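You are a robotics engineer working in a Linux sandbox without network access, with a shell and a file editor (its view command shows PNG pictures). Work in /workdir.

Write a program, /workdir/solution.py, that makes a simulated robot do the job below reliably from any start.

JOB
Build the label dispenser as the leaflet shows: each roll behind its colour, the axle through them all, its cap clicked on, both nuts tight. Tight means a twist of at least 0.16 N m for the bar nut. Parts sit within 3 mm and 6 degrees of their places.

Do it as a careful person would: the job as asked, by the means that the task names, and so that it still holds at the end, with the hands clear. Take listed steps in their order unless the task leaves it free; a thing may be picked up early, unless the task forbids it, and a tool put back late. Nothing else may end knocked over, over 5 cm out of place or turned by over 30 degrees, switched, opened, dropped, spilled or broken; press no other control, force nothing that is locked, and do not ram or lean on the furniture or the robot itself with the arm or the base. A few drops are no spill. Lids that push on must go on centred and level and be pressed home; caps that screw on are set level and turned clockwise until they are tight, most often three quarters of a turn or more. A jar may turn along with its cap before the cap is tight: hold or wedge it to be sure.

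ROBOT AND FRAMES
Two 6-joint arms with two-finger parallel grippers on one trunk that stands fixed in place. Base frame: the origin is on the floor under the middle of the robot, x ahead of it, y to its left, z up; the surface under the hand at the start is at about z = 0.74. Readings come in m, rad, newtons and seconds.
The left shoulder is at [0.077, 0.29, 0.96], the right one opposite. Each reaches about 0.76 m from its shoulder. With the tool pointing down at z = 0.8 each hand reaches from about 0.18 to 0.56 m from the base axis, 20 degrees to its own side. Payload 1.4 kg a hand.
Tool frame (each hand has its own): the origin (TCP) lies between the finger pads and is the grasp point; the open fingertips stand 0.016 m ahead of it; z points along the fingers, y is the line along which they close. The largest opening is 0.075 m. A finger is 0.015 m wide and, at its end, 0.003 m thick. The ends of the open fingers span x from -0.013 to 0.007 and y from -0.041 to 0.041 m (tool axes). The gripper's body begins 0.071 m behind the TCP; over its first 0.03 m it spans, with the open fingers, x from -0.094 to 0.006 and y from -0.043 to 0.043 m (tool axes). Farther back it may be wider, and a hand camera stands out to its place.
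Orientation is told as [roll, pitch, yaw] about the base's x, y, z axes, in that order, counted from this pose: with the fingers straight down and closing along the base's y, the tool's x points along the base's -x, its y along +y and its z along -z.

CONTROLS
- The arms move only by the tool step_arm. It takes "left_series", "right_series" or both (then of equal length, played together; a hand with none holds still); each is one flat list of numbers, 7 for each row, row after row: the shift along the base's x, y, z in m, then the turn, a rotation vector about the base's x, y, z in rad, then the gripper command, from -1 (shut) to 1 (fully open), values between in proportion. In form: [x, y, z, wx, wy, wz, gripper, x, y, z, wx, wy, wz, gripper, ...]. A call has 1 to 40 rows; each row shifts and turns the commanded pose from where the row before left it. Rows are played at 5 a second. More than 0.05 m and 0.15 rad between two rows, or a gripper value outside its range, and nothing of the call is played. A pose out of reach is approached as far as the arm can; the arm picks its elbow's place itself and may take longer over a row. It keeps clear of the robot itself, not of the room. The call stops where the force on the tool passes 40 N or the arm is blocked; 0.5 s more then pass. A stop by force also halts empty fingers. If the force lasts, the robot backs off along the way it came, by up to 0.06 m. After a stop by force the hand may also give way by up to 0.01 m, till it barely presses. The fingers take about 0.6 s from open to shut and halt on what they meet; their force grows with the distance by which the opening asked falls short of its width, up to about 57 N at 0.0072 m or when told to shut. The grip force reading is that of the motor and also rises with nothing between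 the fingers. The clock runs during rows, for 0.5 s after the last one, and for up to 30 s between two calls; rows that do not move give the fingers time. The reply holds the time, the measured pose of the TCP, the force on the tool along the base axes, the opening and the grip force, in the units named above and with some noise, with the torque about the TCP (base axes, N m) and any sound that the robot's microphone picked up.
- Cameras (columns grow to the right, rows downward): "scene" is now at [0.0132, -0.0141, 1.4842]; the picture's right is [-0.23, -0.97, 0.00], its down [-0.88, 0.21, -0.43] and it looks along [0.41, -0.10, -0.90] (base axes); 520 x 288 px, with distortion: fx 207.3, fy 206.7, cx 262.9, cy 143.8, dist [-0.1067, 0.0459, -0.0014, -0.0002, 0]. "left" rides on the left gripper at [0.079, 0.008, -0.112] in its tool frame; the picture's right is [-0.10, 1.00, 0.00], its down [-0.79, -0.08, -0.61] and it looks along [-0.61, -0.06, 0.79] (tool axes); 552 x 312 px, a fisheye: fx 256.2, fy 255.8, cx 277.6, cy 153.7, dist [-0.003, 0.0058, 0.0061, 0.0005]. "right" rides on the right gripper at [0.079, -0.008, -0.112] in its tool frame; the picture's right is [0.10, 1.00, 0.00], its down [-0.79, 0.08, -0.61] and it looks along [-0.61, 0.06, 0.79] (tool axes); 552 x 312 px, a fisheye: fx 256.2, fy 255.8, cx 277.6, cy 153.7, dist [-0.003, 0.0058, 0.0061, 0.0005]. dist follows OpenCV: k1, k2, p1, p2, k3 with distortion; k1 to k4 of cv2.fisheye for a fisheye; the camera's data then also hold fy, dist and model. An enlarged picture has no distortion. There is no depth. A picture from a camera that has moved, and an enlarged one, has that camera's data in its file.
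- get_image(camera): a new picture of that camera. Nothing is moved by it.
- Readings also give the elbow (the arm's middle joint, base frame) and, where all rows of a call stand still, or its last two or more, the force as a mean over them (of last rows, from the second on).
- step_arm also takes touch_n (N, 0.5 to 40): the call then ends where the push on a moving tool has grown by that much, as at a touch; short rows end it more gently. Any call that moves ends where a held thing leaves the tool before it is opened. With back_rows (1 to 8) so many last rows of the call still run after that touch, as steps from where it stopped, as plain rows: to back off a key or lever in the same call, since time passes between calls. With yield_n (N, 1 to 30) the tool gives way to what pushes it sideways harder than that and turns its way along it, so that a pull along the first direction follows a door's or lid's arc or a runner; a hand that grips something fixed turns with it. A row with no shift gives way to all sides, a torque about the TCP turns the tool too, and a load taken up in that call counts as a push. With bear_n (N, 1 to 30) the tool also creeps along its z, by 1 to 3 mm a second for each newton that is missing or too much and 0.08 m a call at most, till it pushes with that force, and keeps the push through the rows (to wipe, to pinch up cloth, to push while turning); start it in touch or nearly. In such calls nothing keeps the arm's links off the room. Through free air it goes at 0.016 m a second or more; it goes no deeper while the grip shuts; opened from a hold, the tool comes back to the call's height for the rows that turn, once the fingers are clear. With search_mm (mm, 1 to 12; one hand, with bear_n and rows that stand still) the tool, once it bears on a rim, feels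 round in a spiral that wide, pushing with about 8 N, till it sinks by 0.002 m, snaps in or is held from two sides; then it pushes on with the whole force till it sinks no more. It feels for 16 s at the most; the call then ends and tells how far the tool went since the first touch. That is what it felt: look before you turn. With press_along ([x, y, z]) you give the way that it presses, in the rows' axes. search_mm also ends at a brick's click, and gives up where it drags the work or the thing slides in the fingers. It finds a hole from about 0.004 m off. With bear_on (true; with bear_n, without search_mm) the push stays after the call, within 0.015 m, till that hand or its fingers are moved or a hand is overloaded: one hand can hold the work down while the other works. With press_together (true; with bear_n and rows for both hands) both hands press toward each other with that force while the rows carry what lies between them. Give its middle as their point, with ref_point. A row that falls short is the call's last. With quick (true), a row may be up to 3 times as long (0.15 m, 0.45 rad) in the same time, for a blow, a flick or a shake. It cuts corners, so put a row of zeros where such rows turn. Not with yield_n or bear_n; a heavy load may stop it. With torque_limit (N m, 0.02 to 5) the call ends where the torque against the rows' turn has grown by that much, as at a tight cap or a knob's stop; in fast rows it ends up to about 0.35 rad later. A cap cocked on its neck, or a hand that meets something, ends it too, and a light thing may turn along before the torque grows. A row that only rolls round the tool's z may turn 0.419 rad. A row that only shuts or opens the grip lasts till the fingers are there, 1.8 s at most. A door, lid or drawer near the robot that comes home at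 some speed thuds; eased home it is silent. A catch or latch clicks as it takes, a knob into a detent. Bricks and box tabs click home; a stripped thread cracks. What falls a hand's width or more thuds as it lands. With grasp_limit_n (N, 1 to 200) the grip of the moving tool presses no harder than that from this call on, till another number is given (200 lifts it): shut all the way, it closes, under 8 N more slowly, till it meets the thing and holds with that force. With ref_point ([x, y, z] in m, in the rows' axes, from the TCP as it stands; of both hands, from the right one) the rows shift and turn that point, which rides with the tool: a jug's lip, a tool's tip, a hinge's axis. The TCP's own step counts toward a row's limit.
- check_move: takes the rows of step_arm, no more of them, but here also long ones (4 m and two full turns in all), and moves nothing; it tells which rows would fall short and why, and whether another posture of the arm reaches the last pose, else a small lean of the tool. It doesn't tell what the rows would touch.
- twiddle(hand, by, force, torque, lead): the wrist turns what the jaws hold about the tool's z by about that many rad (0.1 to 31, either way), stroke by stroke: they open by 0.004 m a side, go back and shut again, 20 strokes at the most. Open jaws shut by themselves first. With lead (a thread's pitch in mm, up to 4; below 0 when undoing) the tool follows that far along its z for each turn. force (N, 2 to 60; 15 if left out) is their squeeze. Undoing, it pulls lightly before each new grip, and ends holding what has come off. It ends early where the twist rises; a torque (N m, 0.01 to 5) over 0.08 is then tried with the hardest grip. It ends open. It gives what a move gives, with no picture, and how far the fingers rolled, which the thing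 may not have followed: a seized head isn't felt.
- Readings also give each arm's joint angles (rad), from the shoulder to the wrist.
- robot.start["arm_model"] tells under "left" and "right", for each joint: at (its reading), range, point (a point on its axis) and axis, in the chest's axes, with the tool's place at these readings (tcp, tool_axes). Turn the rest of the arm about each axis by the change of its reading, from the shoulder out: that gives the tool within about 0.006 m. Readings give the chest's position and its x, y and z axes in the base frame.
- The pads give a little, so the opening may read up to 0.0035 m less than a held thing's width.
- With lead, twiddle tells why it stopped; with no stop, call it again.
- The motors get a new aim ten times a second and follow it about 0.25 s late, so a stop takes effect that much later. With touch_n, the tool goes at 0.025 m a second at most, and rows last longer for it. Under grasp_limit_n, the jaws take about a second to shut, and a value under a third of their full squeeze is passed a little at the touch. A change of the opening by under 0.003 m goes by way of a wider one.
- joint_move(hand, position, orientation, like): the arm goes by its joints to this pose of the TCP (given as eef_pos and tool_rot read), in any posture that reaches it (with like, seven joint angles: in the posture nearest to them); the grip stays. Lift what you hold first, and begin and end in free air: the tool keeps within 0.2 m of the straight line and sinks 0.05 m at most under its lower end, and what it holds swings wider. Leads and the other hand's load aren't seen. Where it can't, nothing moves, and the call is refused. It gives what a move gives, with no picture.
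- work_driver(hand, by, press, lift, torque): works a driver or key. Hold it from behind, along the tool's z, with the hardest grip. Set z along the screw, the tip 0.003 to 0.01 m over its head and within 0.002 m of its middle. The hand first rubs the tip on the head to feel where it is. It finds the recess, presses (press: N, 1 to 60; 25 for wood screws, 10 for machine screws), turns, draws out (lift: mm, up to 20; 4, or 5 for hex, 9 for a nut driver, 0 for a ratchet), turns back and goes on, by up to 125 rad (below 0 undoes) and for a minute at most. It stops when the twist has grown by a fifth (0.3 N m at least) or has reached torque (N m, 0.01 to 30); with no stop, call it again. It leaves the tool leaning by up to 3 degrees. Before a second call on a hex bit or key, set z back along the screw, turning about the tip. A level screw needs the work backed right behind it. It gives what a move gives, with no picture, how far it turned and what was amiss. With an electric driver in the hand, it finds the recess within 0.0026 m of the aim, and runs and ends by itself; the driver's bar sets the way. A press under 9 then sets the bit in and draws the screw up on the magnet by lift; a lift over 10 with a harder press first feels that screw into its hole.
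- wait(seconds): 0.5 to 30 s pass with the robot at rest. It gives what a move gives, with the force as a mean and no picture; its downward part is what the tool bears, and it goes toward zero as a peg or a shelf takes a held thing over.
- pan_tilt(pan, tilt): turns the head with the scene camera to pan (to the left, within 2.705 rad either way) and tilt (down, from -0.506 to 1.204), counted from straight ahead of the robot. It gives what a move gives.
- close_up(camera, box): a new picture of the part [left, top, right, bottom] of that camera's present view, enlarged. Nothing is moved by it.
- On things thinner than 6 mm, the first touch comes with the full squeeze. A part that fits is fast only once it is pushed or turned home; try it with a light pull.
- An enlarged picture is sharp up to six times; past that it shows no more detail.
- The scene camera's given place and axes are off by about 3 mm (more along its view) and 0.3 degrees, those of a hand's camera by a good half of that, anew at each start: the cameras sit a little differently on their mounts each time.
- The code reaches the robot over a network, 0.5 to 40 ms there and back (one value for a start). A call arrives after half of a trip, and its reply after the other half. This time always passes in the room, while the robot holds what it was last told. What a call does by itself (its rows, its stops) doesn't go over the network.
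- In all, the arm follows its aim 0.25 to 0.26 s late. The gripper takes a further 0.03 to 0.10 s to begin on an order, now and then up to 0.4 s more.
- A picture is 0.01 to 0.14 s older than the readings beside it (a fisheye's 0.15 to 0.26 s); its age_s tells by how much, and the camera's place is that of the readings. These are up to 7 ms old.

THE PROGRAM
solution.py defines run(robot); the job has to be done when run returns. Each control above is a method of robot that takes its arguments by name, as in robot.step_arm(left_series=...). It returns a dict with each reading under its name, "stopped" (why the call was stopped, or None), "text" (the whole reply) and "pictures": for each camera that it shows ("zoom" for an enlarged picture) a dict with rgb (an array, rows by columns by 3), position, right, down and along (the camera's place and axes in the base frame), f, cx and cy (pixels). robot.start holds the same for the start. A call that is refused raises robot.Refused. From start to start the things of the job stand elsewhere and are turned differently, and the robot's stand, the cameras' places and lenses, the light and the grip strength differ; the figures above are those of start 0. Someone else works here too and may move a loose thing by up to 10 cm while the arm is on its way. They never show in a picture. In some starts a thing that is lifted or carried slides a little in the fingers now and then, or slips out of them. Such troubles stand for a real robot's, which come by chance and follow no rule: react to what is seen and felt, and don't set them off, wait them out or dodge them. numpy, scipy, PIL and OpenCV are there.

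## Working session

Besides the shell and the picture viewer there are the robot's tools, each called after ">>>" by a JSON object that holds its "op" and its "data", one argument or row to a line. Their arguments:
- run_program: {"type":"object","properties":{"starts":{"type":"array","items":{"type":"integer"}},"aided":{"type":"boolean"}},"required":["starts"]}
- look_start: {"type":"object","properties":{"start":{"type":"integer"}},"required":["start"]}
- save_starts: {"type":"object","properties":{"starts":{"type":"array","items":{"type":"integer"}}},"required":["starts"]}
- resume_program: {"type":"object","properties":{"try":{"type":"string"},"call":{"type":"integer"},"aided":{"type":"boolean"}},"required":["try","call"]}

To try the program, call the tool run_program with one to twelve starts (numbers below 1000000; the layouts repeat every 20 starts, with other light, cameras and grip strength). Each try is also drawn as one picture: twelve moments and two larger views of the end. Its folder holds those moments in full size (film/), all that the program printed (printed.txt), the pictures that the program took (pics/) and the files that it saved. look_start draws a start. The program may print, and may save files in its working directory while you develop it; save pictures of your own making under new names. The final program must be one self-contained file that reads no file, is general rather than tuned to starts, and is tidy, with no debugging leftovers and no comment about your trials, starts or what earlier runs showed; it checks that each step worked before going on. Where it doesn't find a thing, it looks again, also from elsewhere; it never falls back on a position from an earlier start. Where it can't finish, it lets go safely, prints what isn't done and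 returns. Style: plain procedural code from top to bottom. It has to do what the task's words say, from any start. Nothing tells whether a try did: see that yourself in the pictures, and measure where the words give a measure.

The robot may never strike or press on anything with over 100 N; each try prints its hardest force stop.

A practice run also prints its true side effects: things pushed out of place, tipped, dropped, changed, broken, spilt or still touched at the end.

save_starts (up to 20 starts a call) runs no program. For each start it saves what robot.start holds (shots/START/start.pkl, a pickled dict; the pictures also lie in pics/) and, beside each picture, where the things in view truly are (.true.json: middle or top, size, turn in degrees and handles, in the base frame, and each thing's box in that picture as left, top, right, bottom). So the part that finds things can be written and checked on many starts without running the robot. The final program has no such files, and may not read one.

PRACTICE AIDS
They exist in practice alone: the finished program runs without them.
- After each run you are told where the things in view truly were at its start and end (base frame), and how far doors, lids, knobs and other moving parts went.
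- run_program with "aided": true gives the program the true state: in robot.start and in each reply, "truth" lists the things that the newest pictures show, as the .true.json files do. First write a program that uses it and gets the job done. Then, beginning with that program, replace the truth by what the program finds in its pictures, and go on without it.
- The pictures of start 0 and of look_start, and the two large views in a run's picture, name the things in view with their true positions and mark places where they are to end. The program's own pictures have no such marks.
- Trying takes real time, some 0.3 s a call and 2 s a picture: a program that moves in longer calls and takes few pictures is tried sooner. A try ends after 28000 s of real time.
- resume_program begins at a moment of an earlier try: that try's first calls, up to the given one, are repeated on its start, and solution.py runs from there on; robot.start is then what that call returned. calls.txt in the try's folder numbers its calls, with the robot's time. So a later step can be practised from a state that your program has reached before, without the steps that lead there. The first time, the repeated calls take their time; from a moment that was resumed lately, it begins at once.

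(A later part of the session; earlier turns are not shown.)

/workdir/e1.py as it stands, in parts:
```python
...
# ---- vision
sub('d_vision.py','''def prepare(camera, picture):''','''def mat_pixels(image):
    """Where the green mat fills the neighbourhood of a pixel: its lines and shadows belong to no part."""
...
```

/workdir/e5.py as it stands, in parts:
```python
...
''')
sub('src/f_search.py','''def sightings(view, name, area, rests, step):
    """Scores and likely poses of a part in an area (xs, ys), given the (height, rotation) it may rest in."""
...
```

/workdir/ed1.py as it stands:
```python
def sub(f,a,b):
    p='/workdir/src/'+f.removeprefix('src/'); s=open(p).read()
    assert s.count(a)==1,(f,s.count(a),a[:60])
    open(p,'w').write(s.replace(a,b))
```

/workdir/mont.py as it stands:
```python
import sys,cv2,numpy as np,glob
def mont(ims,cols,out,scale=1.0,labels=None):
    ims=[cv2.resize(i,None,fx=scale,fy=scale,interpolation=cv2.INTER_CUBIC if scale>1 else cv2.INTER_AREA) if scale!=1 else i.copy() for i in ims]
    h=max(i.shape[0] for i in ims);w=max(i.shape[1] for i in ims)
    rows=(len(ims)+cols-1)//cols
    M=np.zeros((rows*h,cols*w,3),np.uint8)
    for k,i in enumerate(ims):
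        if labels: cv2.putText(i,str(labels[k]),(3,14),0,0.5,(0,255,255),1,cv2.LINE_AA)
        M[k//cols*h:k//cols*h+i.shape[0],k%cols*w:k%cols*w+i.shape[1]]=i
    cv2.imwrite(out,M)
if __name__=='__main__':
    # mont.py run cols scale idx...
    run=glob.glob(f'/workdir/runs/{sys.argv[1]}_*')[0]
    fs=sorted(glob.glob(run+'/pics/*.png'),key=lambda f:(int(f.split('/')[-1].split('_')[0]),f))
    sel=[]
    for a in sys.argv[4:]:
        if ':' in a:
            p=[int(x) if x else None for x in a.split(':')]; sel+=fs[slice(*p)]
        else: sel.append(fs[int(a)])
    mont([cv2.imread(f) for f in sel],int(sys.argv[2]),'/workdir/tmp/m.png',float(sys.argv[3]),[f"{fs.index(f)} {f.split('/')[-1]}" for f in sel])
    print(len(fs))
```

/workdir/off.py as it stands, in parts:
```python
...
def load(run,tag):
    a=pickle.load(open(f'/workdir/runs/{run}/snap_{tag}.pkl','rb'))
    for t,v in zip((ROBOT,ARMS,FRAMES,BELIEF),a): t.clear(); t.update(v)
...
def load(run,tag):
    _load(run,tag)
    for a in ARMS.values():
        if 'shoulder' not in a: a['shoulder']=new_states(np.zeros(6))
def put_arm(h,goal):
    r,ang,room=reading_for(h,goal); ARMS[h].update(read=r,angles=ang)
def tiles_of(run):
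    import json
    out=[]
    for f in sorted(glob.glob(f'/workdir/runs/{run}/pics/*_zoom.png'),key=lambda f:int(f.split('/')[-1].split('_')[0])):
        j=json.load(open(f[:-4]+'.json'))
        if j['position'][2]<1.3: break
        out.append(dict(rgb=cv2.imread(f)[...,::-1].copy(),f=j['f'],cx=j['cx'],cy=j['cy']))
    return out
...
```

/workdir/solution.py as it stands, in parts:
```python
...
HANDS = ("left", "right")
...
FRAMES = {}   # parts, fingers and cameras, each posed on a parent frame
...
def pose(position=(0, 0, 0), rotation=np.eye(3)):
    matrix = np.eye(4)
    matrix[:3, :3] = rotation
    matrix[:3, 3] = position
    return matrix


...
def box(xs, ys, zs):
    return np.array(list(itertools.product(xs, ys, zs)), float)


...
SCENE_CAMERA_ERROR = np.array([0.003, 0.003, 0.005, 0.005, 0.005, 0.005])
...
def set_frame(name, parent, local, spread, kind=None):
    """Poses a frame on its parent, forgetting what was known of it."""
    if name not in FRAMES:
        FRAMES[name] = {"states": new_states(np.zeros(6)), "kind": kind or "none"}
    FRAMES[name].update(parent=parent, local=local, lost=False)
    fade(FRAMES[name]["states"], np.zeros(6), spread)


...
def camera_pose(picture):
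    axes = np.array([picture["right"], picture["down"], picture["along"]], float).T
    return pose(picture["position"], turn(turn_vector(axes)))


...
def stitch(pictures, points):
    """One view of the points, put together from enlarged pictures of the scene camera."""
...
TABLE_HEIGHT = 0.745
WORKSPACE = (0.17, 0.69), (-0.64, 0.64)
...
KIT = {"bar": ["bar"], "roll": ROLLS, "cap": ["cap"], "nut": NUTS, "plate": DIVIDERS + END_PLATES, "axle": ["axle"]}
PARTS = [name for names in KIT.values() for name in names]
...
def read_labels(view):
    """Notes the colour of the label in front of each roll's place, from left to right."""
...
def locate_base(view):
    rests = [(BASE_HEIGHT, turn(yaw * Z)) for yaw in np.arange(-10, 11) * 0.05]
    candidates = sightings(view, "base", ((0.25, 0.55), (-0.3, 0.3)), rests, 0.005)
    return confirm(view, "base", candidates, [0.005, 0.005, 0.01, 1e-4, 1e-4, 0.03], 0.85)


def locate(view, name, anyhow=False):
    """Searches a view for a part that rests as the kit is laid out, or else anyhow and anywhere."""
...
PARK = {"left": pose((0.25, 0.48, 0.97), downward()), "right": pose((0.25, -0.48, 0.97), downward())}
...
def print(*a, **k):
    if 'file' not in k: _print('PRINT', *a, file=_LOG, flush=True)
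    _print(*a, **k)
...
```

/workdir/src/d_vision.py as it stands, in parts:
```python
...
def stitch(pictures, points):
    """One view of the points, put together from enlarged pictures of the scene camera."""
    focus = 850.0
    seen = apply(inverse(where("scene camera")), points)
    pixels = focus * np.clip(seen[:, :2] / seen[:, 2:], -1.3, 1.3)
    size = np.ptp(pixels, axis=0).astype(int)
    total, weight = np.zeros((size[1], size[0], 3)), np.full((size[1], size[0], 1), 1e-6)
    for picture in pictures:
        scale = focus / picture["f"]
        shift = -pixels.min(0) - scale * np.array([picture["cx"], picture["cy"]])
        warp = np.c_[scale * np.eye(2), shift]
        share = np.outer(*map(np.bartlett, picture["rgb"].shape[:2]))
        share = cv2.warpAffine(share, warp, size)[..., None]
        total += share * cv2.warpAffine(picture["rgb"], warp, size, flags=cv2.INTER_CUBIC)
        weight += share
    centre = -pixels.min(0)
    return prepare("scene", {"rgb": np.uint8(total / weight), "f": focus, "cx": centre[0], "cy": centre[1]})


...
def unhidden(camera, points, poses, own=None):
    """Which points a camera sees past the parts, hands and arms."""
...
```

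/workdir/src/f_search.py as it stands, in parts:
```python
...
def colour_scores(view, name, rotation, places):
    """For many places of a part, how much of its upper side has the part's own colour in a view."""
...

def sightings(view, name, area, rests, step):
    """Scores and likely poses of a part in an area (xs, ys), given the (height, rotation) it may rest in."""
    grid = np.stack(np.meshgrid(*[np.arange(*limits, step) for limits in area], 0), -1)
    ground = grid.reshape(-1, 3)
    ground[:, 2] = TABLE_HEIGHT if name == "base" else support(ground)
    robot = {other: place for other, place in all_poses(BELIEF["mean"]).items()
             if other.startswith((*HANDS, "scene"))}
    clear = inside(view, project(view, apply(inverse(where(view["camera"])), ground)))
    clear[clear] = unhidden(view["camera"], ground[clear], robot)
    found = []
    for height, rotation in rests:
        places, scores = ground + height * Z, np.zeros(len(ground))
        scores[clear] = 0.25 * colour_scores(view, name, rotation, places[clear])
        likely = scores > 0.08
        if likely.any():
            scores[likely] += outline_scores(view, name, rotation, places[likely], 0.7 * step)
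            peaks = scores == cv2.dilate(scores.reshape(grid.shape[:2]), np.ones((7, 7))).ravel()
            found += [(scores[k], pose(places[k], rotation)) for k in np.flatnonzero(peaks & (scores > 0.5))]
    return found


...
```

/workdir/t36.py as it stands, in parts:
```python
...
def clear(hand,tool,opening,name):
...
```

>>> {"op": "run_program", "data": {
  "starts": [64,70,74,75,76,77,78,79,80,81,87,92]
}}

```text
start 64: the program ran to its end; ended at 1548 s after 987 calls; force stops 0; side effects: none; picture: runs/027_start64/film.png
truly, at the start (base frame, m): end plate middle [0.407, 0.332, 0.787], turned -90.0 degrees; divider middle [0.407, 0.406, 0.787], turned -90.0 degrees; divider middle [0.407, 0.184, 0.787], turned -90.0 degrees; divider middle [0.407, 0.295, 0.787], turned -90.0 degrees; divider middle [0.407, 0.369, 0.787], turned -90.0 degrees; divider middle [0.407, 0.258, 0.787], turned -90.0 degrees; end plate middle [0.407, 0.221, 0.787], turned -90.0 degrees; red label roll middle [0.382, -0.375, 0.779], turned -51.0 degrees; orange label roll middle [0.497, -0.215, 0.779], turned -51.0 degrees; yellow label roll middle [0.382, -0.295, 0.779], turned -51.0 degrees; green label roll middle [0.382, -0.215, 0.779], turned -51.0 degrees; blue label roll middle [0.497, -0.375, 0.779], turned -51.0 degrees; purple label roll middle [0.497, -0.295, 0.779], turned -51.0 degrees; axle middle [0.517, -0.004, 0.768], turned -19.0 degrees; guide bar middle [0.569, 0.0, 0.765], turned -90.0 degrees; axle cap middle [0.532, 0.22, 0.759], turned -90.0 degrees
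truly, at the end (base frame, m): end plate middle [0.433, 0.102, 0.793], turned -90.0 degrees; divider middle [0.433, 0.069, 0.793], turned -90.0 degrees; divider middle [0.433, -0.068, 0.793], turned -90.0 degrees; divider middle [0.433, -0.001, 0.793], turned -90.0 degrees; divider middle [0.433, 0.035, 0.793], turned -90.0 degrees; divider middle [0.433, -0.033, 0.793], turned -90.0 degrees; end plate middle [0.432, -0.1, 0.793], turned -90.0 degrees; red label roll middle [0.432, 0.084, 0.801], turned 0.0 degrees; orange label roll middle [0.432, 0.051, 0.801], turned 0.0 degrees; yellow label roll middle [0.432, 0.017, 0.801], turned 0.0 degrees; green label roll middle [0.432, -0.018, 0.801], turned 0.0 degrees; blue label roll middle [0.432, -0.051, 0.801], turned 0.0 degrees; purple label roll middle [0.432, -0.083, 0.801], turned 180.0 degrees; axle middle [0.433, -0.002, 0.8], turned 175.0 degrees; guide bar middle [0.38, 0.001, 0.779], turned -90.0 degrees; axle cap middle [0.433, 0.117, 0.8], turned 0.0 degrees
The dispenser is built.

start 70: the program ran to its end; ended at 1497 s after 975 calls; force stops 0; side effects: none; picture: runs/027_start70/film.png
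truly, at the start (base frame, m): end plate middle [0.307, 0.332, 0.787], turned -90.0 degrees; divider middle [0.307, 0.406, 0.787], turned -90.0 degrees; divider middle [0.307, 0.184, 0.787], turned -90.0 degrees; divider middle [0.307, 0.295, 0.787], turned -90.0 degrees; divider middle [0.307, 0.369, 0.787], turned -90.0 degrees; divider middle [0.307, 0.258, 0.787], turned -90.0 degrees; end plate middle [0.307, 0.221, 0.787], turned -90.0 degrees; red label roll middle [0.282, -0.375, 0.779], turned -51.0 degrees; orange label roll middle [0.397, -0.215, 0.779], turned -51.0 degrees; yellow label roll middle [0.282, -0.295, 0.779], turned -51.0 degrees; green label roll middle [0.282, -0.215, 0.779], turned -51.0 degrees; blue label roll middle [0.397, -0.375, 0.779], turned -51.0 degrees; purple label roll middle [0.397, -0.295, 0.779], turned -51.0 degrees; axle middle [0.417, -0.004, 0.768], turned -19.0 degrees; guide bar middle [0.469, 0.0, 0.765], turned -90.0 degrees; axle cap middle [0.444, 0.275, 0.759], turned -169.0 degrees
truly, at the end (base frame, m): end plate middle [0.333, 0.103, 0.793], turned -91.0 degrees; divider middle [0.332, 0.069, 0.793], turned -90.0 degrees; divider middle [0.331, -0.067, 0.793], turned -90.0 degrees; divider middle [0.332, 0.001, 0.793], turned -90.0 degrees; divider middle [0.332, 0.035, 0.793], turned -90.0 degrees; divider middle [0.332, -0.033, 0.793], turned -90.0 degrees; end plate middle [0.331, -0.1, 0.793], turned -90.0 degrees; red label roll middle [0.332, 0.086, 0.801], turned 0.0 degrees; orange label roll middle [0.332, 0.051, 0.801], turned 0.0 degrees; yellow label roll middle [0.332, 0.017, 0.801], turned 0.0 degrees; green label roll middle [0.332, -0.016, 0.801], turned 0.0 degrees; blue label roll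 middle [0.332, -0.051, 0.801], turned 0.0 degrees; purple label roll middle [0.332, -0.084, 0.801], turned 0.0 degrees; axle middle [0.332, -0.002, 0.8], turned 178.0 degrees; guide bar middle [0.28, 0.002, 0.779], turned -90.0 degrees; axle cap middle [0.333, 0.117, 0.8], turned 0.0 degrees
Trying again: the roll 6 does not sit right.
The dispenser is built.

start 74: the program ran to its end; ended at 1522 s after 1020 calls; force stops 0; side effects: none; picture: runs/027_start74/film.png
truly, at the start (base frame, m): end plate middle [0.407, 0.282, 0.787], turned -90.0 degrees; divider middle [0.407, 0.356, 0.787], turned -90.0 degrees; divider middle [0.407, 0.134, 0.787], turned -90.0 degrees; divider middle [0.407, 0.245, 0.787], turned -90.0 degrees; divider middle [0.407, 0.319, 0.787], turned -90.0 degrees; divider middle [0.407, 0.208, 0.787], turned -90.0 degrees; end plate middle [0.407, 0.171, 0.787], turned -90.0 degrees; red label roll middle [0.382, -0.425, 0.779], turned -51.0 degrees; orange label roll middle [0.497, -0.265, 0.779], turned -51.0 degrees; yellow label roll middle [0.382, -0.345, 0.779], turned -51.0 degrees; green label roll middle [0.382, -0.265, 0.779], turned -51.0 degrees; blue label roll middle [0.497, -0.425, 0.779], turned -51.0 degrees; purple label roll middle [0.497, -0.345, 0.779], turned -51.0 degrees; axle middle [0.517, -0.054, 0.768], turned -19.0 degrees; guide bar middle [0.569, -0.05, 0.765], turned -90.0 degrees; axle cap middle [0.521, 0.117, 0.759], turned -140.0 degrees
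truly, at the end (base frame, m): end plate middle [0.432, 0.053, 0.793], turned -90.0 degrees; divider middle [0.433, 0.019, 0.793], turned -90.0 degrees; divider middle [0.433, -0.118, 0.793], turned -90.0 degrees; divider middle [0.433, -0.05, 0.793], turned -90.0 degrees; divider middle [0.433, -0.016, 0.793], turned -90.0 degrees; divider middle [0.433, -0.084, 0.793], turned -90.0 degrees; end plate middle [0.433, -0.151, 0.793], turned -90.0 degrees; red label roll middle [0.433, 0.035, 0.801], turned 0.0 degrees; orange label roll middle [0.433, 0.001, 0.801], turned 0.0 degrees; yellow label roll middle [0.433, -0.033, 0.801], turned 0.0 degrees; green label roll middle [0.433, -0.068, 0.801], turned 0.0 degrees; blue label roll middle [0.433, -0.101, 0.801], turned 0.0 degrees; purple label roll middle [0.433, -0.133, 0.801], turned 0.0 degrees; axle middle [0.433, -0.053, 0.8], turned -180.0 degrees; guide bar middle [0.381, -0.049, 0.779], turned -90.0 degrees; axle cap middle [0.432, 0.066, 0.8], turned 0.0 degrees
The dispenser is built.

start 75: the program ran to its end; ended at 1496 s after 964 calls; force stops 0; side effects: none; picture: runs/027_start75/film.png
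truly, at the start (base frame, m): end plate middle [0.407, 0.382, 0.787], turned -90.0 degrees; divider middle [0.407, 0.456, 0.787], turned -90.0 degrees; divider middle [0.407, 0.234, 0.787], turned -90.0 degrees; divider middle [0.407, 0.345, 0.787], turned -90.0 degrees; divider middle [0.407, 0.419, 0.787], turned -90.0 degrees; divider middle [0.407, 0.308, 0.787], turned -90.0 degrees; end plate middle [0.407, 0.271, 0.787], turned -90.0 degrees; red label roll middle [0.382, -0.325, 0.779], turned -51.0 degrees; orange label roll middle [0.497, -0.165, 0.779], turned -51.0 degrees; yellow label roll middle [0.382, -0.245, 0.779], turned -51.0 degrees; green label roll middle [0.382, -0.165, 0.779], turned -51.0 degrees; blue label roll middle [0.497, -0.325, 0.779], turned -51.0 degrees; purple label roll middle [0.497, -0.245, 0.779], turned -51.0 degrees; axle middle [0.517, 0.046, 0.768], turned -19.0 degrees; guide bar middle [0.569, 0.05, 0.765], turned -90.0 degrees; axle cap middle [0.536, 0.257, 0.759], turned 81.0 degrees
truly, at the end (base frame, m): end plate middle [0.433, 0.152, 0.793], turned -90.0 degrees; divider middle [0.433, 0.118, 0.793], turned -90.0 degrees; divider middle [0.433, -0.018, 0.793], turned -90.0 degrees; divider middle [0.433, 0.05, 0.793], turned -90.0 degrees; divider middle [0.433, 0.085, 0.793], turned -90.0 degrees; divider middle [0.433, 0.017, 0.793], turned -90.0 degrees; end plate middle [0.433, -0.05, 0.793], turned -90.0 degrees; red label roll middle [0.433, 0.135, 0.801], turned 0.0 degrees; orange label roll middle [0.433, 0.101, 0.801], turned 0.0 degrees; yellow label roll middle [0.432, 0.067, 0.801], turned 0.0 degrees; green label roll middle [0.432, 0.033, 0.801], turned 0.0 degrees; blue label roll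 middle [0.432, -0.002, 0.801], turned 0.0 degrees; purple label roll middle [0.432, -0.034, 0.801], turned 0.0 degrees; axle middle [0.433, 0.047, 0.8], turned 2.0 degrees; guide bar middle [0.38, 0.05, 0.779], turned -90.0 degrees; axle cap middle [0.433, 0.166, 0.8], turned -180.0 degrees
The dispenser is built.

start 76: the program ran to its end; ended at 1594 s after 1356 calls; force stops 0; side effects: none; picture: runs/027_start76/film.png
truly, at the start (base frame, m): end plate middle [0.307, 0.282, 0.787], turned -90.0 degrees; divider middle [0.307, 0.356, 0.787], turned -90.0 degrees; divider middle [0.307, 0.134, 0.787], turned -90.0 degrees; divider middle [0.307, 0.245, 0.787], turned -90.0 degrees; divider middle [0.307, 0.319, 0.787], turned -90.0 degrees; divider middle [0.307, 0.208, 0.787], turned -90.0 degrees; end plate middle [0.307, 0.171, 0.787], turned -90.0 degrees; red label roll middle [0.282, -0.425, 0.779], turned -51.0 degrees; orange label roll middle [0.397, -0.265, 0.779], turned -51.0 degrees; yellow label roll middle [0.282, -0.345, 0.779], turned -51.0 degrees; green label roll middle [0.282, -0.265, 0.779], turned -51.0 degrees; blue label roll middle [0.397, -0.425, 0.779], turned -51.0 degrees; purple label roll middle [0.397, -0.345, 0.779], turned -51.0 degrees; axle middle [0.417, -0.054, 0.768], turned -19.0 degrees; guide bar middle [0.469, -0.05, 0.765], turned -90.0 degrees; axle cap middle [0.427, 0.157, 0.759], turned -105.0 degrees
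truly, at the end (base frame, m): end plate middle [0.333, 0.052, 0.793], turned -90.0 degrees; divider middle [0.333, 0.019, 0.793], turned -90.0 degrees; divider middle [0.332, -0.118, 0.793], turned -90.0 degrees; divider middle [0.333, -0.05, 0.793], turned -90.0 degrees; divider middle [0.333, -0.016, 0.793], turned -90.0 degrees; divider middle [0.333, -0.083, 0.793], turned -90.0 degrees; end plate middle [0.332, -0.151, 0.793], turned -90.0 degrees; red label roll middle [0.333, 0.035, 0.801], turned 0.0 degrees; orange label roll middle [0.333, 0.001, 0.801], turned 0.0 degrees; yellow label roll middle [0.333, -0.033, 0.801], turned 0.0 degrees; green label roll middle [0.333, -0.066, 0.801], turned 0.0 degrees; blue label roll middle [0.333, -0.101, 0.801], turned 0.0 degrees; purple label roll middle [0.332, -0.133, 0.801], turned 0.0 degrees; axle middle [0.333, -0.053, 0.8], turned 1.0 degrees; guide bar middle [0.281, -0.049, 0.779], turned -90.0 degrees; axle cap middle [0.333, 0.066, 0.8], turned -178.0 degrees
Trying again: the bar does not go into its seat.
Trying again: the bar does not go into its seat.
Trying again: the nut 1 does not get tight.
The dispenser is built.

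start 77: the program did not end by itself; ended at 3 s after 9 calls; force stops 0; side effects: none; picture: runs/027_start77/film.png
truly, at the start (base frame, m): end plate middle [0.307, 0.282, 0.787], turned -90.0 degrees; divider middle [0.307, 0.356, 0.787], turned -90.0 degrees; divider middle [0.307, 0.134, 0.787], turned -90.0 degrees; divider middle [0.307, 0.245, 0.787], turned -90.0 degrees; divider middle [0.307, 0.319, 0.787], turned -90.0 degrees; divider middle [0.307, 0.208, 0.787], turned -90.0 degrees; end plate middle [0.307, 0.171, 0.787], turned -90.0 degrees; red label roll middle [0.282, -0.425, 0.779], turned -51.0 degrees; orange label roll middle [0.397, -0.265, 0.779], turned -51.0 degrees; yellow label roll middle [0.282, -0.345, 0.779], turned -51.0 degrees; green label roll middle [0.282, -0.265, 0.779], turned -51.0 degrees; blue label roll middle [0.397, -0.425, 0.779], turned -51.0 degrees; purple label roll middle [0.397, -0.345, 0.779], turned -51.0 degrees; axle middle [0.417, -0.054, 0.768], turned -19.0 degrees; guide bar middle [0.469, -0.05, 0.765], turned -90.0 degrees; axle cap middle [0.423, 0.16, 0.759], turned 169.0 degrees
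truly, at the end (base frame, m): end plate middle [0.307, 0.282, 0.787], turned -90.0 degrees; divider middle [0.307, 0.356, 0.787], turned -90.0 degrees; divider middle [0.307, 0.134, 0.787], turned -90.0 degrees; divider middle [0.307, 0.245, 0.787], turned -90.0 degrees; divider middle [0.307, 0.319, 0.787], turned -90.0 degrees; divider middle [0.307, 0.208, 0.787], turned -90.0 degrees; end plate middle [0.307, 0.171, 0.787], turned -90.0 degrees; red label roll middle [0.282, -0.425, 0.779], turned -51.0 degrees; orange label roll middle [0.397, -0.265, 0.779], turned -51.0 degrees; yellow label roll middle [0.282, -0.345, 0.779], turned -51.0 degrees; green label roll middle [0.282, -0.265, 0.779], turned -51.0 degrees; blue label roll middle [0.397, -0.425, 0.779], turned -51.0 degrees; purple label roll middle [0.397, -0.345, 0.779], turned -51.0 degrees; axle middle [0.417, -0.054, 0.768], turned -19.0 degrees; guide bar middle [0.469, -0.05, 0.765], turned -90.0 degrees; axle cap middle [0.423, 0.16, 0.759], turned 169.0 degrees

start 78: the program ran to its end; ended at 1524 s after 981 calls; force stops 0; side effects: none; picture: runs/027_start78/film.png
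truly, at the start (base frame, m): end plate middle [0.407, 0.282, 0.787], turned -90.0 degrees; divider middle [0.407, 0.356, 0.787], turned -90.0 degrees; divider middle [0.407, 0.134, 0.787], turned -90.0 degrees; divider middle [0.407, 0.245, 0.787], turned -90.0 degrees; divider middle [0.407, 0.319, 0.787], turned -90.0 degrees; divider middle [0.407, 0.208, 0.787], turned -90.0 degrees; end plate middle [0.407, 0.171, 0.787], turned -90.0 degrees; red label roll middle [0.382, -0.425, 0.779], turned -51.0 degrees; orange label roll middle [0.497, -0.265, 0.779], turned -51.0 degrees; yellow label roll middle [0.382, -0.345, 0.779], turned -51.0 degrees; green label roll middle [0.382, -0.265, 0.779], turned -51.0 degrees; blue label roll middle [0.497, -0.425, 0.779], turned -51.0 degrees; purple label roll middle [0.497, -0.345, 0.779], turned -51.0 degrees; axle middle [0.517, -0.054, 0.768], turned -19.0 degrees; guide bar middle [0.569, -0.05, 0.765], turned -90.0 degrees; axle cap middle [0.515, 0.226, 0.759], turned 98.0 degrees
truly, at the end (base frame, m): end plate middle [0.434, 0.052, 0.793], turned -90.0 degrees; divider middle [0.433, 0.019, 0.793], turned -90.0 degrees; divider middle [0.432, -0.117, 0.793], turned -90.0 degrees; divider middle [0.433, -0.05, 0.793], turned -90.0 degrees; divider middle [0.433, -0.016, 0.793], turned -90.0 degrees; divider middle [0.433, -0.084, 0.793], turned -90.0 degrees; end plate middle [0.432, -0.151, 0.793], turned -90.0 degrees; red label roll middle [0.433, 0.036, 0.801], turned 0.0 degrees; orange label roll middle [0.433, 0.002, 0.801], turned 0.0 degrees; yellow label roll middle [0.433, -0.033, 0.801], turned 0.0 degrees; green label roll middle [0.433, -0.066, 0.801], turned 0.0 degrees; blue label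 roll middle [0.432, -0.099, 0.801], turned 0.0 degrees; purple label roll middle [0.432, -0.133, 0.801], turned 0.0 degrees; axle middle [0.433, -0.053, 0.8], turned 179.0 degrees; guide bar middle [0.381, -0.049, 0.779], turned -90.0 degrees; axle cap middle [0.434, 0.066, 0.8], turned 0.0 degrees
The dispenser is built.

start 79: the program ran to its end; ended at 1628 s after 1096 calls; force stops 0; side effects: none; picture: runs/027_start79/film.png
truly, at the start (base frame, m): end plate middle [0.357, 0.232, 0.787], turned -90.0 degrees; divider middle [0.357, 0.306, 0.787], turned -90.0 degrees; divider middle [0.357, 0.084, 0.787], turned -90.0 degrees; divider middle [0.357, 0.195, 0.787], turned -90.0 degrees; divider middle [0.357, 0.269, 0.787], turned -90.0 degrees; divider middle [0.357, 0.158, 0.787], turned -90.0 degrees; end plate middle [0.357, 0.121, 0.787], turned -90.0 degrees; red label roll middle [0.332, -0.475, 0.779], turned -51.0 degrees; orange label roll middle [0.447, -0.315, 0.779], turned -51.0 degrees; yellow label roll middle [0.332, -0.395, 0.779], turned -51.0 degrees; green label roll middle [0.332, -0.315, 0.779], turned -51.0 degrees; blue label roll middle [0.447, -0.475, 0.779], turned -51.0 degrees; purple label roll middle [0.447, -0.395, 0.779], turned -51.0 degrees; axle middle [0.467, -0.104, 0.768], turned -19.0 degrees; guide bar middle [0.519, -0.1, 0.765], turned -90.0 degrees; axle cap middle [0.474, 0.08, 0.759], turned 32.0 degrees
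truly, at the end (base frame, m): end plate middle [0.384, 0.002, 0.793], turned -90.0 degrees; divider middle [0.383, -0.031, 0.793], turned -90.0 degrees; divider middle [0.383, -0.168, 0.793], turned -90.0 degrees; divider middle [0.383, -0.099, 0.793], turned -90.0 degrees; divider middle [0.383, -0.065, 0.793], turned -90.0 degrees; divider middle [0.383, -0.133, 0.793], turned -90.0 degrees; end plate middle [0.383, -0.201, 0.793], turned -90.0 degrees; red label roll middle [0.383, -0.015, 0.801], turned 0.0 degrees; orange label roll middle [0.383, -0.048, 0.801], turned 0.0 degrees; yellow label roll middle [0.383, -0.082, 0.801], turned 0.0 degrees; green label roll middle [0.383, -0.117, 0.801], turned 0.0 degrees; blue label roll middle [0.383, -0.15, 0.801], turned 0.0 degrees; purple label roll middle [0.383, -0.183, 0.801], turned 0.0 degrees; axle middle [0.383, -0.103, 0.8], turned 6.0 degrees; guide bar middle [0.331, -0.099, 0.779], turned -90.0 degrees; axle cap middle [0.384, 0.016, 0.8], turned 180.0 degrees
Trying again: the divider 3 does not sit right.
The dispenser is built.

start 80: the program ran to its end; ended at 1509 s after 1249 calls; force stops 0; side effects: none; picture: runs/027_start80/film.png
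truly, at the start (base frame, m): end plate middle [0.307, 0.232, 0.787], turned -90.0 degrees; divider middle [0.307, 0.306, 0.787], turned -90.0 degrees; divider middle [0.307, 0.084, 0.787], turned -90.0 degrees; divider middle [0.307, 0.195, 0.787], turned -90.0 degrees; divider middle [0.307, 0.269, 0.787], turned -90.0 degrees; divider middle [0.307, 0.158, 0.787], turned -90.0 degrees; end plate middle [0.307, 0.121, 0.787], turned -90.0 degrees; red label roll middle [0.282, -0.475, 0.779], turned -51.0 degrees; orange label roll middle [0.397, -0.315, 0.779], turned -51.0 degrees; yellow label roll middle [0.282, -0.395, 0.779], turned -51.0 degrees; green label roll middle [0.282, -0.315, 0.779], turned -51.0 degrees; blue label roll middle [0.397, -0.475, 0.779], turned -51.0 degrees; purple label roll middle [0.397, -0.395, 0.779], turned -51.0 degrees; axle middle [0.417, -0.104, 0.768], turned -19.0 degrees; guide bar middle [0.469, -0.1, 0.765], turned -90.0 degrees; axle cap middle [0.412, 0.089, 0.759], turned -138.0 degrees
truly, at the end (base frame, m): end plate middle [0.333, 0.002, 0.793], turned -90.0 degrees; divider middle [0.333, -0.033, 0.793], turned -90.0 degrees; divider middle [0.332, -0.168, 0.793], turned -90.0 degrees; divider middle [0.333, -0.1, 0.793], turned -90.0 degrees; divider middle [0.333, -0.067, 0.793], turned -90.0 degrees; divider middle [0.332, -0.134, 0.793], turned -90.0 degrees; end plate middle [0.332, -0.201, 0.793], turned -90.0 degrees; red label roll middle [0.332, -0.015, 0.801], turned 0.0 degrees; orange label roll middle [0.332, -0.049, 0.801], turned 0.0 degrees; yellow label roll middle [0.332, -0.083, 0.801], turned 0.0 degrees; green label roll middle [0.332, -0.117, 0.801], turned 0.0 degrees; blue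 label roll middle [0.332, -0.151, 0.801], turned 0.0 degrees; purple label roll middle [0.332, -0.183, 0.801], turned 0.0 degrees; axle middle [0.333, -0.103, 0.8], turned -164.0 degrees; guide bar middle [0.28, -0.1, 0.779], turned -90.0 degrees; axle cap middle [0.333, 0.016, 0.8], turned 0.0 degrees
Trying again: the bar slipped out of the right hand.
Trying again: the bar does not go into its seat.
Trying again: the divider 4 does not sit right.
The dispenser is built.

start 81: the program ran to its end; ended at 1645 s after 1062 calls; force stops 0; side effects: none; picture: runs/027_start81/film.png
truly, at the start (base frame, m): end plate middle [0.307, 0.232, 0.787], turned -90.0 degrees; divider middle [0.307, 0.306, 0.787], turned -90.0 degrees; divider middle [0.307, 0.084, 0.787], turned -90.0 degrees; divider middle [0.307, 0.195, 0.787], turned -90.0 degrees; divider middle [0.307, 0.269, 0.787], turned -90.0 degrees; divider middle [0.307, 0.158, 0.787], turned -90.0 degrees; end plate middle [0.307, 0.121, 0.787], turned -90.0 degrees; red label roll middle [0.282, -0.475, 0.779], turned -51.0 degrees; orange label roll middle [0.397, -0.315, 0.779], turned -51.0 degrees; yellow label roll middle [0.282, -0.395, 0.779], turned -51.0 degrees; green label roll middle [0.282, -0.315, 0.779], turned -51.0 degrees; blue label roll middle [0.397, -0.475, 0.779], turned -51.0 degrees; purple label roll middle [0.397, -0.395, 0.779], turned -51.0 degrees; axle middle [0.417, -0.104, 0.768], turned -19.0 degrees; guide bar middle [0.469, -0.1, 0.765], turned -90.0 degrees; axle cap middle [0.442, 0.157, 0.759], turned -110.0 degrees
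truly, at the end (base frame, m): end plate middle [0.333, 0.002, 0.793], turned -90.0 degrees; divider middle [0.333, -0.032, 0.793], turned -90.0 degrees; divider middle [0.333, -0.168, 0.793], turned -90.0 degrees; divider middle [0.333, -0.1, 0.793], turned -90.0 degrees; divider middle [0.333, -0.066, 0.793], turned -90.0 degrees; divider middle [0.333, -0.134, 0.793], turned -90.0 degrees; end plate middle [0.332, -0.202, 0.793], turned -90.0 degrees; red label roll middle [0.333, -0.016, 0.801], turned 0.0 degrees; orange label roll middle [0.333, -0.049, 0.801], turned 0.0 degrees; yellow label roll middle [0.333, -0.083, 0.801], turned 0.0 degrees; green label roll middle [0.333, -0.117, 0.801], turned 0.0 degrees; blue label roll middle [0.333, -0.151, 0.801], turned 0.0 degrees; purple label roll middle [0.332, -0.183, 0.801], turned 0.0 degrees; axle middle [0.333, -0.104, 0.8], turned -1.0 degrees; guide bar middle [0.281, -0.099, 0.779], turned -90.0 degrees; axle cap middle [0.333, 0.015, 0.8], turned 0.0 degrees
Trying again: the nut 2 is not where it was.
Trying again: the nut 2 needs another grip.
The dispenser is built.

start 87: the program ran to its end; ended at 1319 s after 1053 calls; force stops 0; side effects: none; picture: runs/027_start87/film.png
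truly, at the start (base frame, m): end plate middle [0.357, 0.232, 0.787], turned -90.0 degrees; divider middle [0.357, 0.306, 0.787], turned -90.0 degrees; divider middle [0.357, 0.084, 0.787], turned -90.0 degrees; divider middle [0.357, 0.195, 0.787], turned -90.0 degrees; divider middle [0.357, 0.269, 0.787], turned -90.0 degrees; divider middle [0.357, 0.158, 0.787], turned -90.0 degrees; end plate middle [0.357, 0.121, 0.787], turned -90.0 degrees; red label roll middle [0.332, -0.475, 0.779], turned -51.0 degrees; orange label roll middle [0.447, -0.315, 0.779], turned -51.0 degrees; yellow label roll middle [0.332, -0.395, 0.779], turned -51.0 degrees; green label roll middle [0.332, -0.315, 0.779], turned -51.0 degrees; blue label roll middle [0.447, -0.475, 0.779], turned -51.0 degrees; purple label roll middle [0.447, -0.395, 0.779], turned -51.0 degrees; axle middle [0.467, -0.104, 0.768], turned -19.0 degrees; guide bar middle [0.519, -0.1, 0.765], turned -90.0 degrees; axle cap middle [0.5, 0.076, 0.759], turned -97.0 degrees
truly, at the end (base frame, m): end plate middle [0.384, 0.003, 0.793], turned -91.0 degrees; divider middle [0.384, -0.032, 0.793], turned -90.0 degrees; divider middle [0.383, -0.168, 0.793], turned -90.0 degrees; divider middle [0.383, -0.1, 0.793], turned -90.0 degrees; divider middle [0.383, -0.065, 0.793], turned -90.0 degrees; divider middle [0.383, -0.133, 0.793], turned -90.0 degrees; end plate middle [0.382, -0.201, 0.793], turned -90.0 degrees; red label roll middle [0.383, -0.015, 0.801], turned 0.0 degrees; orange label roll middle [0.383, -0.048, 0.801], turned 0.0 degrees; yellow label roll middle [0.383, -0.082, 0.801], turned 0.0 degrees; green label roll middle [0.383, -0.117, 0.801], turned 0.0 degrees; blue label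 roll middle [0.383, -0.15, 0.801], turned 0.0 degrees; purple label roll middle [0.383, -0.183, 0.801], turned 0.0 degrees; axle middle [0.383, -0.103, 0.8], turned -172.0 degrees; guide bar middle [0.331, -0.098, 0.779], turned -90.0 degrees; axle cap middle [0.384, 0.016, 0.8], turned 180.0 degrees
The dispenser is built.

start 92: the program ran to its end; ended at 1258 s after 1009 calls; force stops 0; side effects: none; picture: runs/027_start92/film.png
truly, at the start (base frame, m): end plate middle [0.357, 0.332, 0.787], turned -90.0 degrees; divider middle [0.357, 0.406, 0.787], turned -90.0 degrees; divider middle [0.357, 0.184, 0.787], turned -90.0 degrees; divider middle [0.357, 0.295, 0.787], turned -90.0 degrees; divider middle [0.357, 0.369, 0.787], turned -90.0 degrees; divider middle [0.357, 0.258, 0.787], turned -90.0 degrees; end plate middle [0.357, 0.221, 0.787], turned -90.0 degrees; red label roll middle [0.332, -0.375, 0.779], turned -51.0 degrees; orange label roll middle [0.447, -0.215, 0.779], turned -51.0 degrees; yellow label roll middle [0.332, -0.295, 0.779], turned -51.0 degrees; green label roll middle [0.332, -0.215, 0.779], turned -51.0 degrees; blue label roll middle [0.447, -0.375, 0.779], turned -51.0 degrees; purple label roll middle [0.447, -0.295, 0.779], turned -51.0 degrees; axle middle [0.467, -0.004, 0.768], turned -19.0 degrees; guide bar middle [0.519, 0.0, 0.765], turned -90.0 degrees; axle cap middle [0.466, 0.262, 0.759], turned -36.0 degrees
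truly, at the end (base frame, m): end plate middle [0.382, 0.102, 0.793], turned -90.0 degrees; divider middle [0.382, 0.068, 0.793], turned -90.0 degrees; divider middle [0.382, -0.067, 0.793], turned -90.0 degrees; divider middle [0.382, 0.001, 0.793], turned -90.0 degrees; divider middle [0.383, 0.035, 0.793], turned -90.0 degrees; divider middle [0.382, -0.033, 0.793], turned -90.0 degrees; end plate middle [0.382, -0.101, 0.793], turned -90.0 degrees; red label roll middle [0.382, 0.086, 0.801], turned 0.0 degrees; orange label roll middle [0.382, 0.051, 0.801], turned 0.0 degrees; yellow label roll middle [0.382, 0.017, 0.801], turned 0.0 degrees; green label roll middle [0.382, -0.016, 0.801], turned 0.0 degrees; blue label roll middle [0.382, -0.051, 0.801], turned 0.0 degrees; purple label roll middle [0.382, -0.083, 0.801], turned 0.0 degrees; axle middle [0.382, -0.003, 0.8], turned -167.0 degrees; guide bar middle [0.33, 0.002, 0.779], turned -90.0 degrees; axle cap middle [0.382, 0.116, 0.801], turned 0.0 degrees
The dispenser is built.
```

```bash
cd /workdir; ls runs/027_start77; cat runs/027_start77/printed.txt | tail -30 | cut -c1-250; tail -5 runs/027_start77/log.txt | cut -c1-250; tail -12 runs/027_start77/calls.txt | cut -c1-200
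```

```text
calls.txt
dump
film
film.png
fits
log.txt
pics
printed.txt
solution.py
   fit38 roll 4 ['s'] ok 0.8 100 0.165 moved [ 0.2 -0.3 -0.1 -0.1 -0.   0. ]
   fit39 roll 5 ['s'] ok 0.838 99 0.527 moved [ 0.7 -0.1  1.2 -0.1 -0.   0. ]
   fit40 roll 5 ['s'] ok 0.838 99 0.333 moved [-0.1  0.2  0.8 -0.1 -0.   0. ]
   fit41 roll 6 ['s'] ok 0.773 110 0.379 moved [ 0.7 -0.7  0.3 -0.1 -0.  -0. ]
   fit42 roll 6 ['s'] ok 0.771 109 0.127 moved [ 0.1 -0.2 -0.  -0.  -0.  -0. ]
1 2.8 s step_arm
2 2.8 s close_up
3 2.8 s close_up
4 2.8 s close_up
5 2.9 s close_up
6 2.9 s close_up
7 2.9 s close_up
8 2.9 s close_up
9 3.0 s close_up
```

```bash
cd /workdir && free -m; cat /sys/fs/cgroup/memory.max /sys/fs/cgroup/memory.peak 2>/dev/null; cat /sys/fs/cgroup/memory.events 2>/dev/null; dmesg 2>/dev/null | tail -5; ls -la --time-style=full-iso runs/027_start77 runs/027_start77/fits | tail -22 | cut -c20-; cat t24.py; du -sh runs; df -h /workdir | tail -1
```

```text
               total        used        free      shared  buff/cache   available
Mem:            3984         432        2677          13        1170        3552
Swap:              0           0           0
 agent      0 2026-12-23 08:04:47.886184857 +0000 printed.txt
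 agent  93691 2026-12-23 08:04:47.498850225 +0000 solution.py

ts:

agent   4096 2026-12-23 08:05:26.846186500 +0000 .
agent   4096 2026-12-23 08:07:21.038191316 +0000 ..
agent 210516 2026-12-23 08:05:06.698185650 +0000 0001_0.jpg
agent 205560 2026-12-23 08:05:11.738185863 +0000 0012_0.jpg
agent 205837 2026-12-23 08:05:12.086185877 +0000 0013_0.jpg
agent 205806 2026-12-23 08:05:12.450185893 +0000 0014_0.jpg
agent 205646 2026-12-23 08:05:13.234185926 +0000 0016_0.jpg
agent 206142 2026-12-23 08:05:13.536805869 +0000 0017_0.jpg
agent 205556 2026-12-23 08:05:14.572846580 +0000 0022_0.jpg
agent 204793 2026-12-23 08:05:15.766186033 +0000 0023_0.jpg
agent 203786 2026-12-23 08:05:17.710186115 +0000 0025_0.jpg
agent 203740 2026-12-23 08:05:17.874186122 +0000 0026_0.jpg
agent 203777 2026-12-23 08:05:19.018186170 +0000 0034_0.jpg
agent 203962 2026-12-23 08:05:20.750186243 +0000 0035_0.jpg
agent 204111 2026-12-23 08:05:22.718186326 +0000 0037_0.jpg
agent 204523 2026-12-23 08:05:25.034186424 +0000 0039_0.jpg
agent 204094 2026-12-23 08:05:26.848445880 +0000 0041_0.jpg
# offline survey test
exec(open('off.py').read())
def check(tag,v,T):
    t0=time.time()
    for kind,names in KIT.items():
        for n in names: set_frame(n,'room',pose(),np.zeros(6),kind); FRAMES[n]['lost']=True
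    FRAMES.pop('leaflet',None)
    set_frame("base", "room", pose(TABLE_HEIGHT*Z), np.zeros(6), "base")
    ok=locate_base(v); out=[f"base {ok} {FRAMES['base']['match']['share']:.2f}"]
    set_frame('leaflet','base',pose(),np.zeros(6),'leaflet')
    read_labels(v)
    for n in PARTS:
        ok=locate(v,n); kind=FRAMES[n]['kind']
        d=min([np.linalg.norm(where(n,'base')[:3,3]-p) for k,p in T if k==kind] or [0])
        out.append(f"{n[0]+n[-1]}{'' if ok and d<0.007 else ' FAIL(%.0f)'%(d*1e3)} {FRAMES[n].get('match',{}).get('share',0):.2f}")
    print(tag,' | '.join(out),f'{time.time()-t0:.1f}s',flush=True)
for run in sys.argv[1:]:
    if run.startswith('010'):
        load(run,'parked'); k=pickle.load(open(f'runs/{run}/keep.pkl','rb'))
        for e in FRAMES.values(): e['lost']=False
        names=[n for n in FRAMES if FRAMES[n]['kind'] in('bar','axle','plate','roll','cap')]
        T=[(FRAMES[n]['kind'],where(n,'base')[:3,3]) for n in names]
        for n in names: del FRAMES[n]
        tiles=[dict(rgb=t['rgb'],f=t['f'],cx=t['centre'][0],cy=t['centre'][1]) for t in k['tiles']]
    else:
        load(run,'s0')
        T=[(FRAMES[n]['kind'],where(n,'base')[:3,3]) for n in PARTS]
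        for h in HANDS: put_arm(h,PARK[h])
        set_frame('scene camera','room',FRAMES['scene camera']['local'],SCENE_CAMERA_ERROR)
        tiles=tiles_of(run)
    check(run,stitch(tiles,box(*WORKSPACE,(0.745,0.82))),T)
16G	runs
/dev/vda        252G   18G   64G  22% /
```

```bash
cd /workdir && cat > t40.py <<'EOF'
import resource,tracemalloc
exec(open('off.py').read())
import json
def rss(): return resource.getrusage(resource.RUSAGE_SELF).ru_maxrss//1024
load('027_start76','s0'); run=sys.argv[1]
for h in HANDS: put_arm(h,PARK[h])
f=sorted(glob.glob(f'runs/{run}/pics/*_zoom.json'))[0]
set_frame('scene camera','room',camera_pose(json.load(open(f))),SCENE_CAMERA_ERROR)
tracemalloc.start()
def peak(tag):
    print(tag,'peak MB',tracemalloc.get_traced_memory()[1]>>20,'rss',rss(),f'{time.time()-t0:.1f}s',flush=True); tracemalloc.reset_peak()
t0=time.time()
v=stitch(tiles_of(run),box(*WORKSPACE,(0.745,0.82))); peak('stitch %s'%v['size'])
for kind,names in KIT.items():
    for n in names: set_frame(n,'room',pose(),np.zeros(6),kind); FRAMES[n]['lost']=True
FRAMES.pop('leaflet',None); set_frame("base", "room", pose(TABLE_HEIGHT*Z), np.zeros(6), "base")
peak(('base',locate_base(v))); set_frame('leaflet','base',pose(),np.zeros(6),'leaflet'); read_labels(v)
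for n in PARTS: peak((n,locate(v,n)))
for n in sys.argv[2:]: peak((n,'anyhow',locate(v,n,True)))
EOF
OMP_NUM_THREADS=1 python t40.py 027_start77 cap bar "roll 2" "divider 2"; for r in runs/027*; do echo $r $(stat -c %y $r/solution.py | cut -c12-19) $(stat -c %y $r/log.txt | cut -c12-19); done
```

```text
stitch [1631  578] peak MB 177 rss 286 0.6s
('base', True) peak MB 83 rss 286 4.6s
('bar', True) peak MB 113 rss 286 5.4s
('roll 1', True) peak MB 194 rss 344 5.9s
('roll 2', True) peak MB 194 rss 356 6.8s
('roll 3', True) peak MB 194 rss 356 7.2s
('roll 4', True) peak MB 194 rss 356 7.6s
('roll 5', True) peak MB 193 rss 356 8.0s
('roll 6', True) peak MB 193 rss 356 8.4s
('cap', True) peak MB 414 rss 591 9.4s
('nut 1', True) peak MB 414 rss 591 10.5s
('nut 2', True) peak MB 414 rss 591 11.4s
('divider 1', True) peak MB 193 rss 591 12.1s
('divider 2', True) peak MB 193 rss 591 12.7s
('divider 3', True) peak MB 193 rss 591 13.3s
('divider 4', True) peak MB 193 rss 591 13.8s
('divider 5', True) peak MB 193 rss 591 14.3s
('end plate 1', True) peak MB 193 rss 591 14.7s
('end plate 2', True) peak MB 193 rss 591 15.2s
('axle', True) peak MB 193 rss 591 15.8s
('cap', 'anyhow', True) peak MB 414 rss 591 23.3s
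('bar', 'anyhow', True) peak MB 207 rss 591 90.7s
('roll 2', 'anyhow', True) peak MB 414 rss 607 103.4s
('divider 2', 'anyhow', True) peak MB 415 rss 607 123.8s
runs/027_start64 08:05:04 08:39:17
runs/027_start70 08:04:47 08:38:01
runs/027_start74 08:05:07 08:39:18
runs/027_start75 08:04:43 08:38:18
runs/027_start76 08:04:22 08:39:31
runs/027_start77 08:04:47 08:05:26
runs/027_start78 08:05:07 08:38:59
runs/027_start79 08:05:05 08:41:13
runs/027_start80 08:04:24 08:39:42
runs/027_start81 08:04:44 08:40:24
runs/027_start87 08:04:25 08:33:18
runs/027_start92 08:04:22 08:32:08
```

```bash
cd /workdir && cat > e6.py <<'EOF'
from ed1 import sub
sub('f_search.py','''def sightings(view''','''def in_blocks(function, points):
    """Applies a function to many points, a few thousand at a time to save memory."""
    return np.concatenate([function(block) for block in np.array_split(points, 1 + len(points) // 3000)])


def sightings(view''')
sub('f_search.py','''    clear[clear] = unhidden(view["camera"], ground[clear], robot)''','''    clear[clear] = in_blocks(lambda block: unhidden(view["camera"], block, robot), ground[clear])''')
sub('f_search.py','''0.25 * colour_scores(view, name, rotation, places[clear])''','''0.25 * in_blocks(lambda block: colour_scores(view, name, rotation, block), places[clear])''')
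sub('d_vision.py','''    total, weight = np.zeros((size[1], size[0], 3)), np.full((size[1], size[0], 1), 1e-6)
''','''    total, weight = np.zeros((size[1], size[0], 3), np.float32), np.full((size[1], size[0], 1), 1e-6, np.float32)
''')
EOF
python e6.py && OMP_NUM_THREADS=1 python t40.py 027_start77 cap "divider 2" | tail -8; grep -n "PRINT\|>> place\|>> screw_on\|>> put_back" runs/027_start76/log.txt | head -14 | cut -c1-120;  grep -n "PRINT\|>> place\|>> screw_on\|>> put_back" runs/027_start80/log.txt | head -6 | cut -c1-120
```

```text
('divider 3', True) peak MB 70 rss 272 13.5s
('divider 4', True) peak MB 70 rss 272 14.0s
('divider 5', True) peak MB 70 rss 272 14.5s
('end plate 1', True) peak MB 70 rss 272 15.0s
('end plate 2', True) peak MB 70 rss 272 15.5s
('axle', True) peak MB 71 rss 272 16.2s
('cap', 'anyhow', True) peak MB 77 rss 272 23.5s
('divider 2', 'anyhow', True) peak MB 87 rss 272 43.2s
144:>> place right [-52.   -0.    7.6   0.    0.    0. ]
287:PRINT Trying again: the bar does not go into its seat.
292:>> place right [-52.   -0.    7.6   0.    0.    0. ]
405:PRINT Trying again: the bar does not go into its seat.
408:>> put_back
455:>> place right [-52.    0.    7.6   0.    0.    0. ]
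491:>> screw_on nut 2 left
514:>> place left [-52.   128.    20.1    0.     0.    52.71]
697:>> screw_on nut 1 right
728:>> place left [-52.    0.   13.6   0.    0.    0. ]
793:>> place right [ -52.  -128.    20.1    0.     0.   127.2]
1264:PRINT Trying again: the nut 1 does not get tight.
1268:>> screw_on nut 1 right
1325:>> place left [   0. -102.   30.    0.    0.    0.]
150:PRINT Trying again: the bar slipped out of the right hand.
195:>> place right [-52.    0.    7.6   0.    0.    0. ]
320:PRINT Trying again: the bar does not go into its seat.
323:>> put_back
370:>> place right [-52.    0.    7.6   0.    0.    0. ]
409:>> screw_on nut 2 left
```

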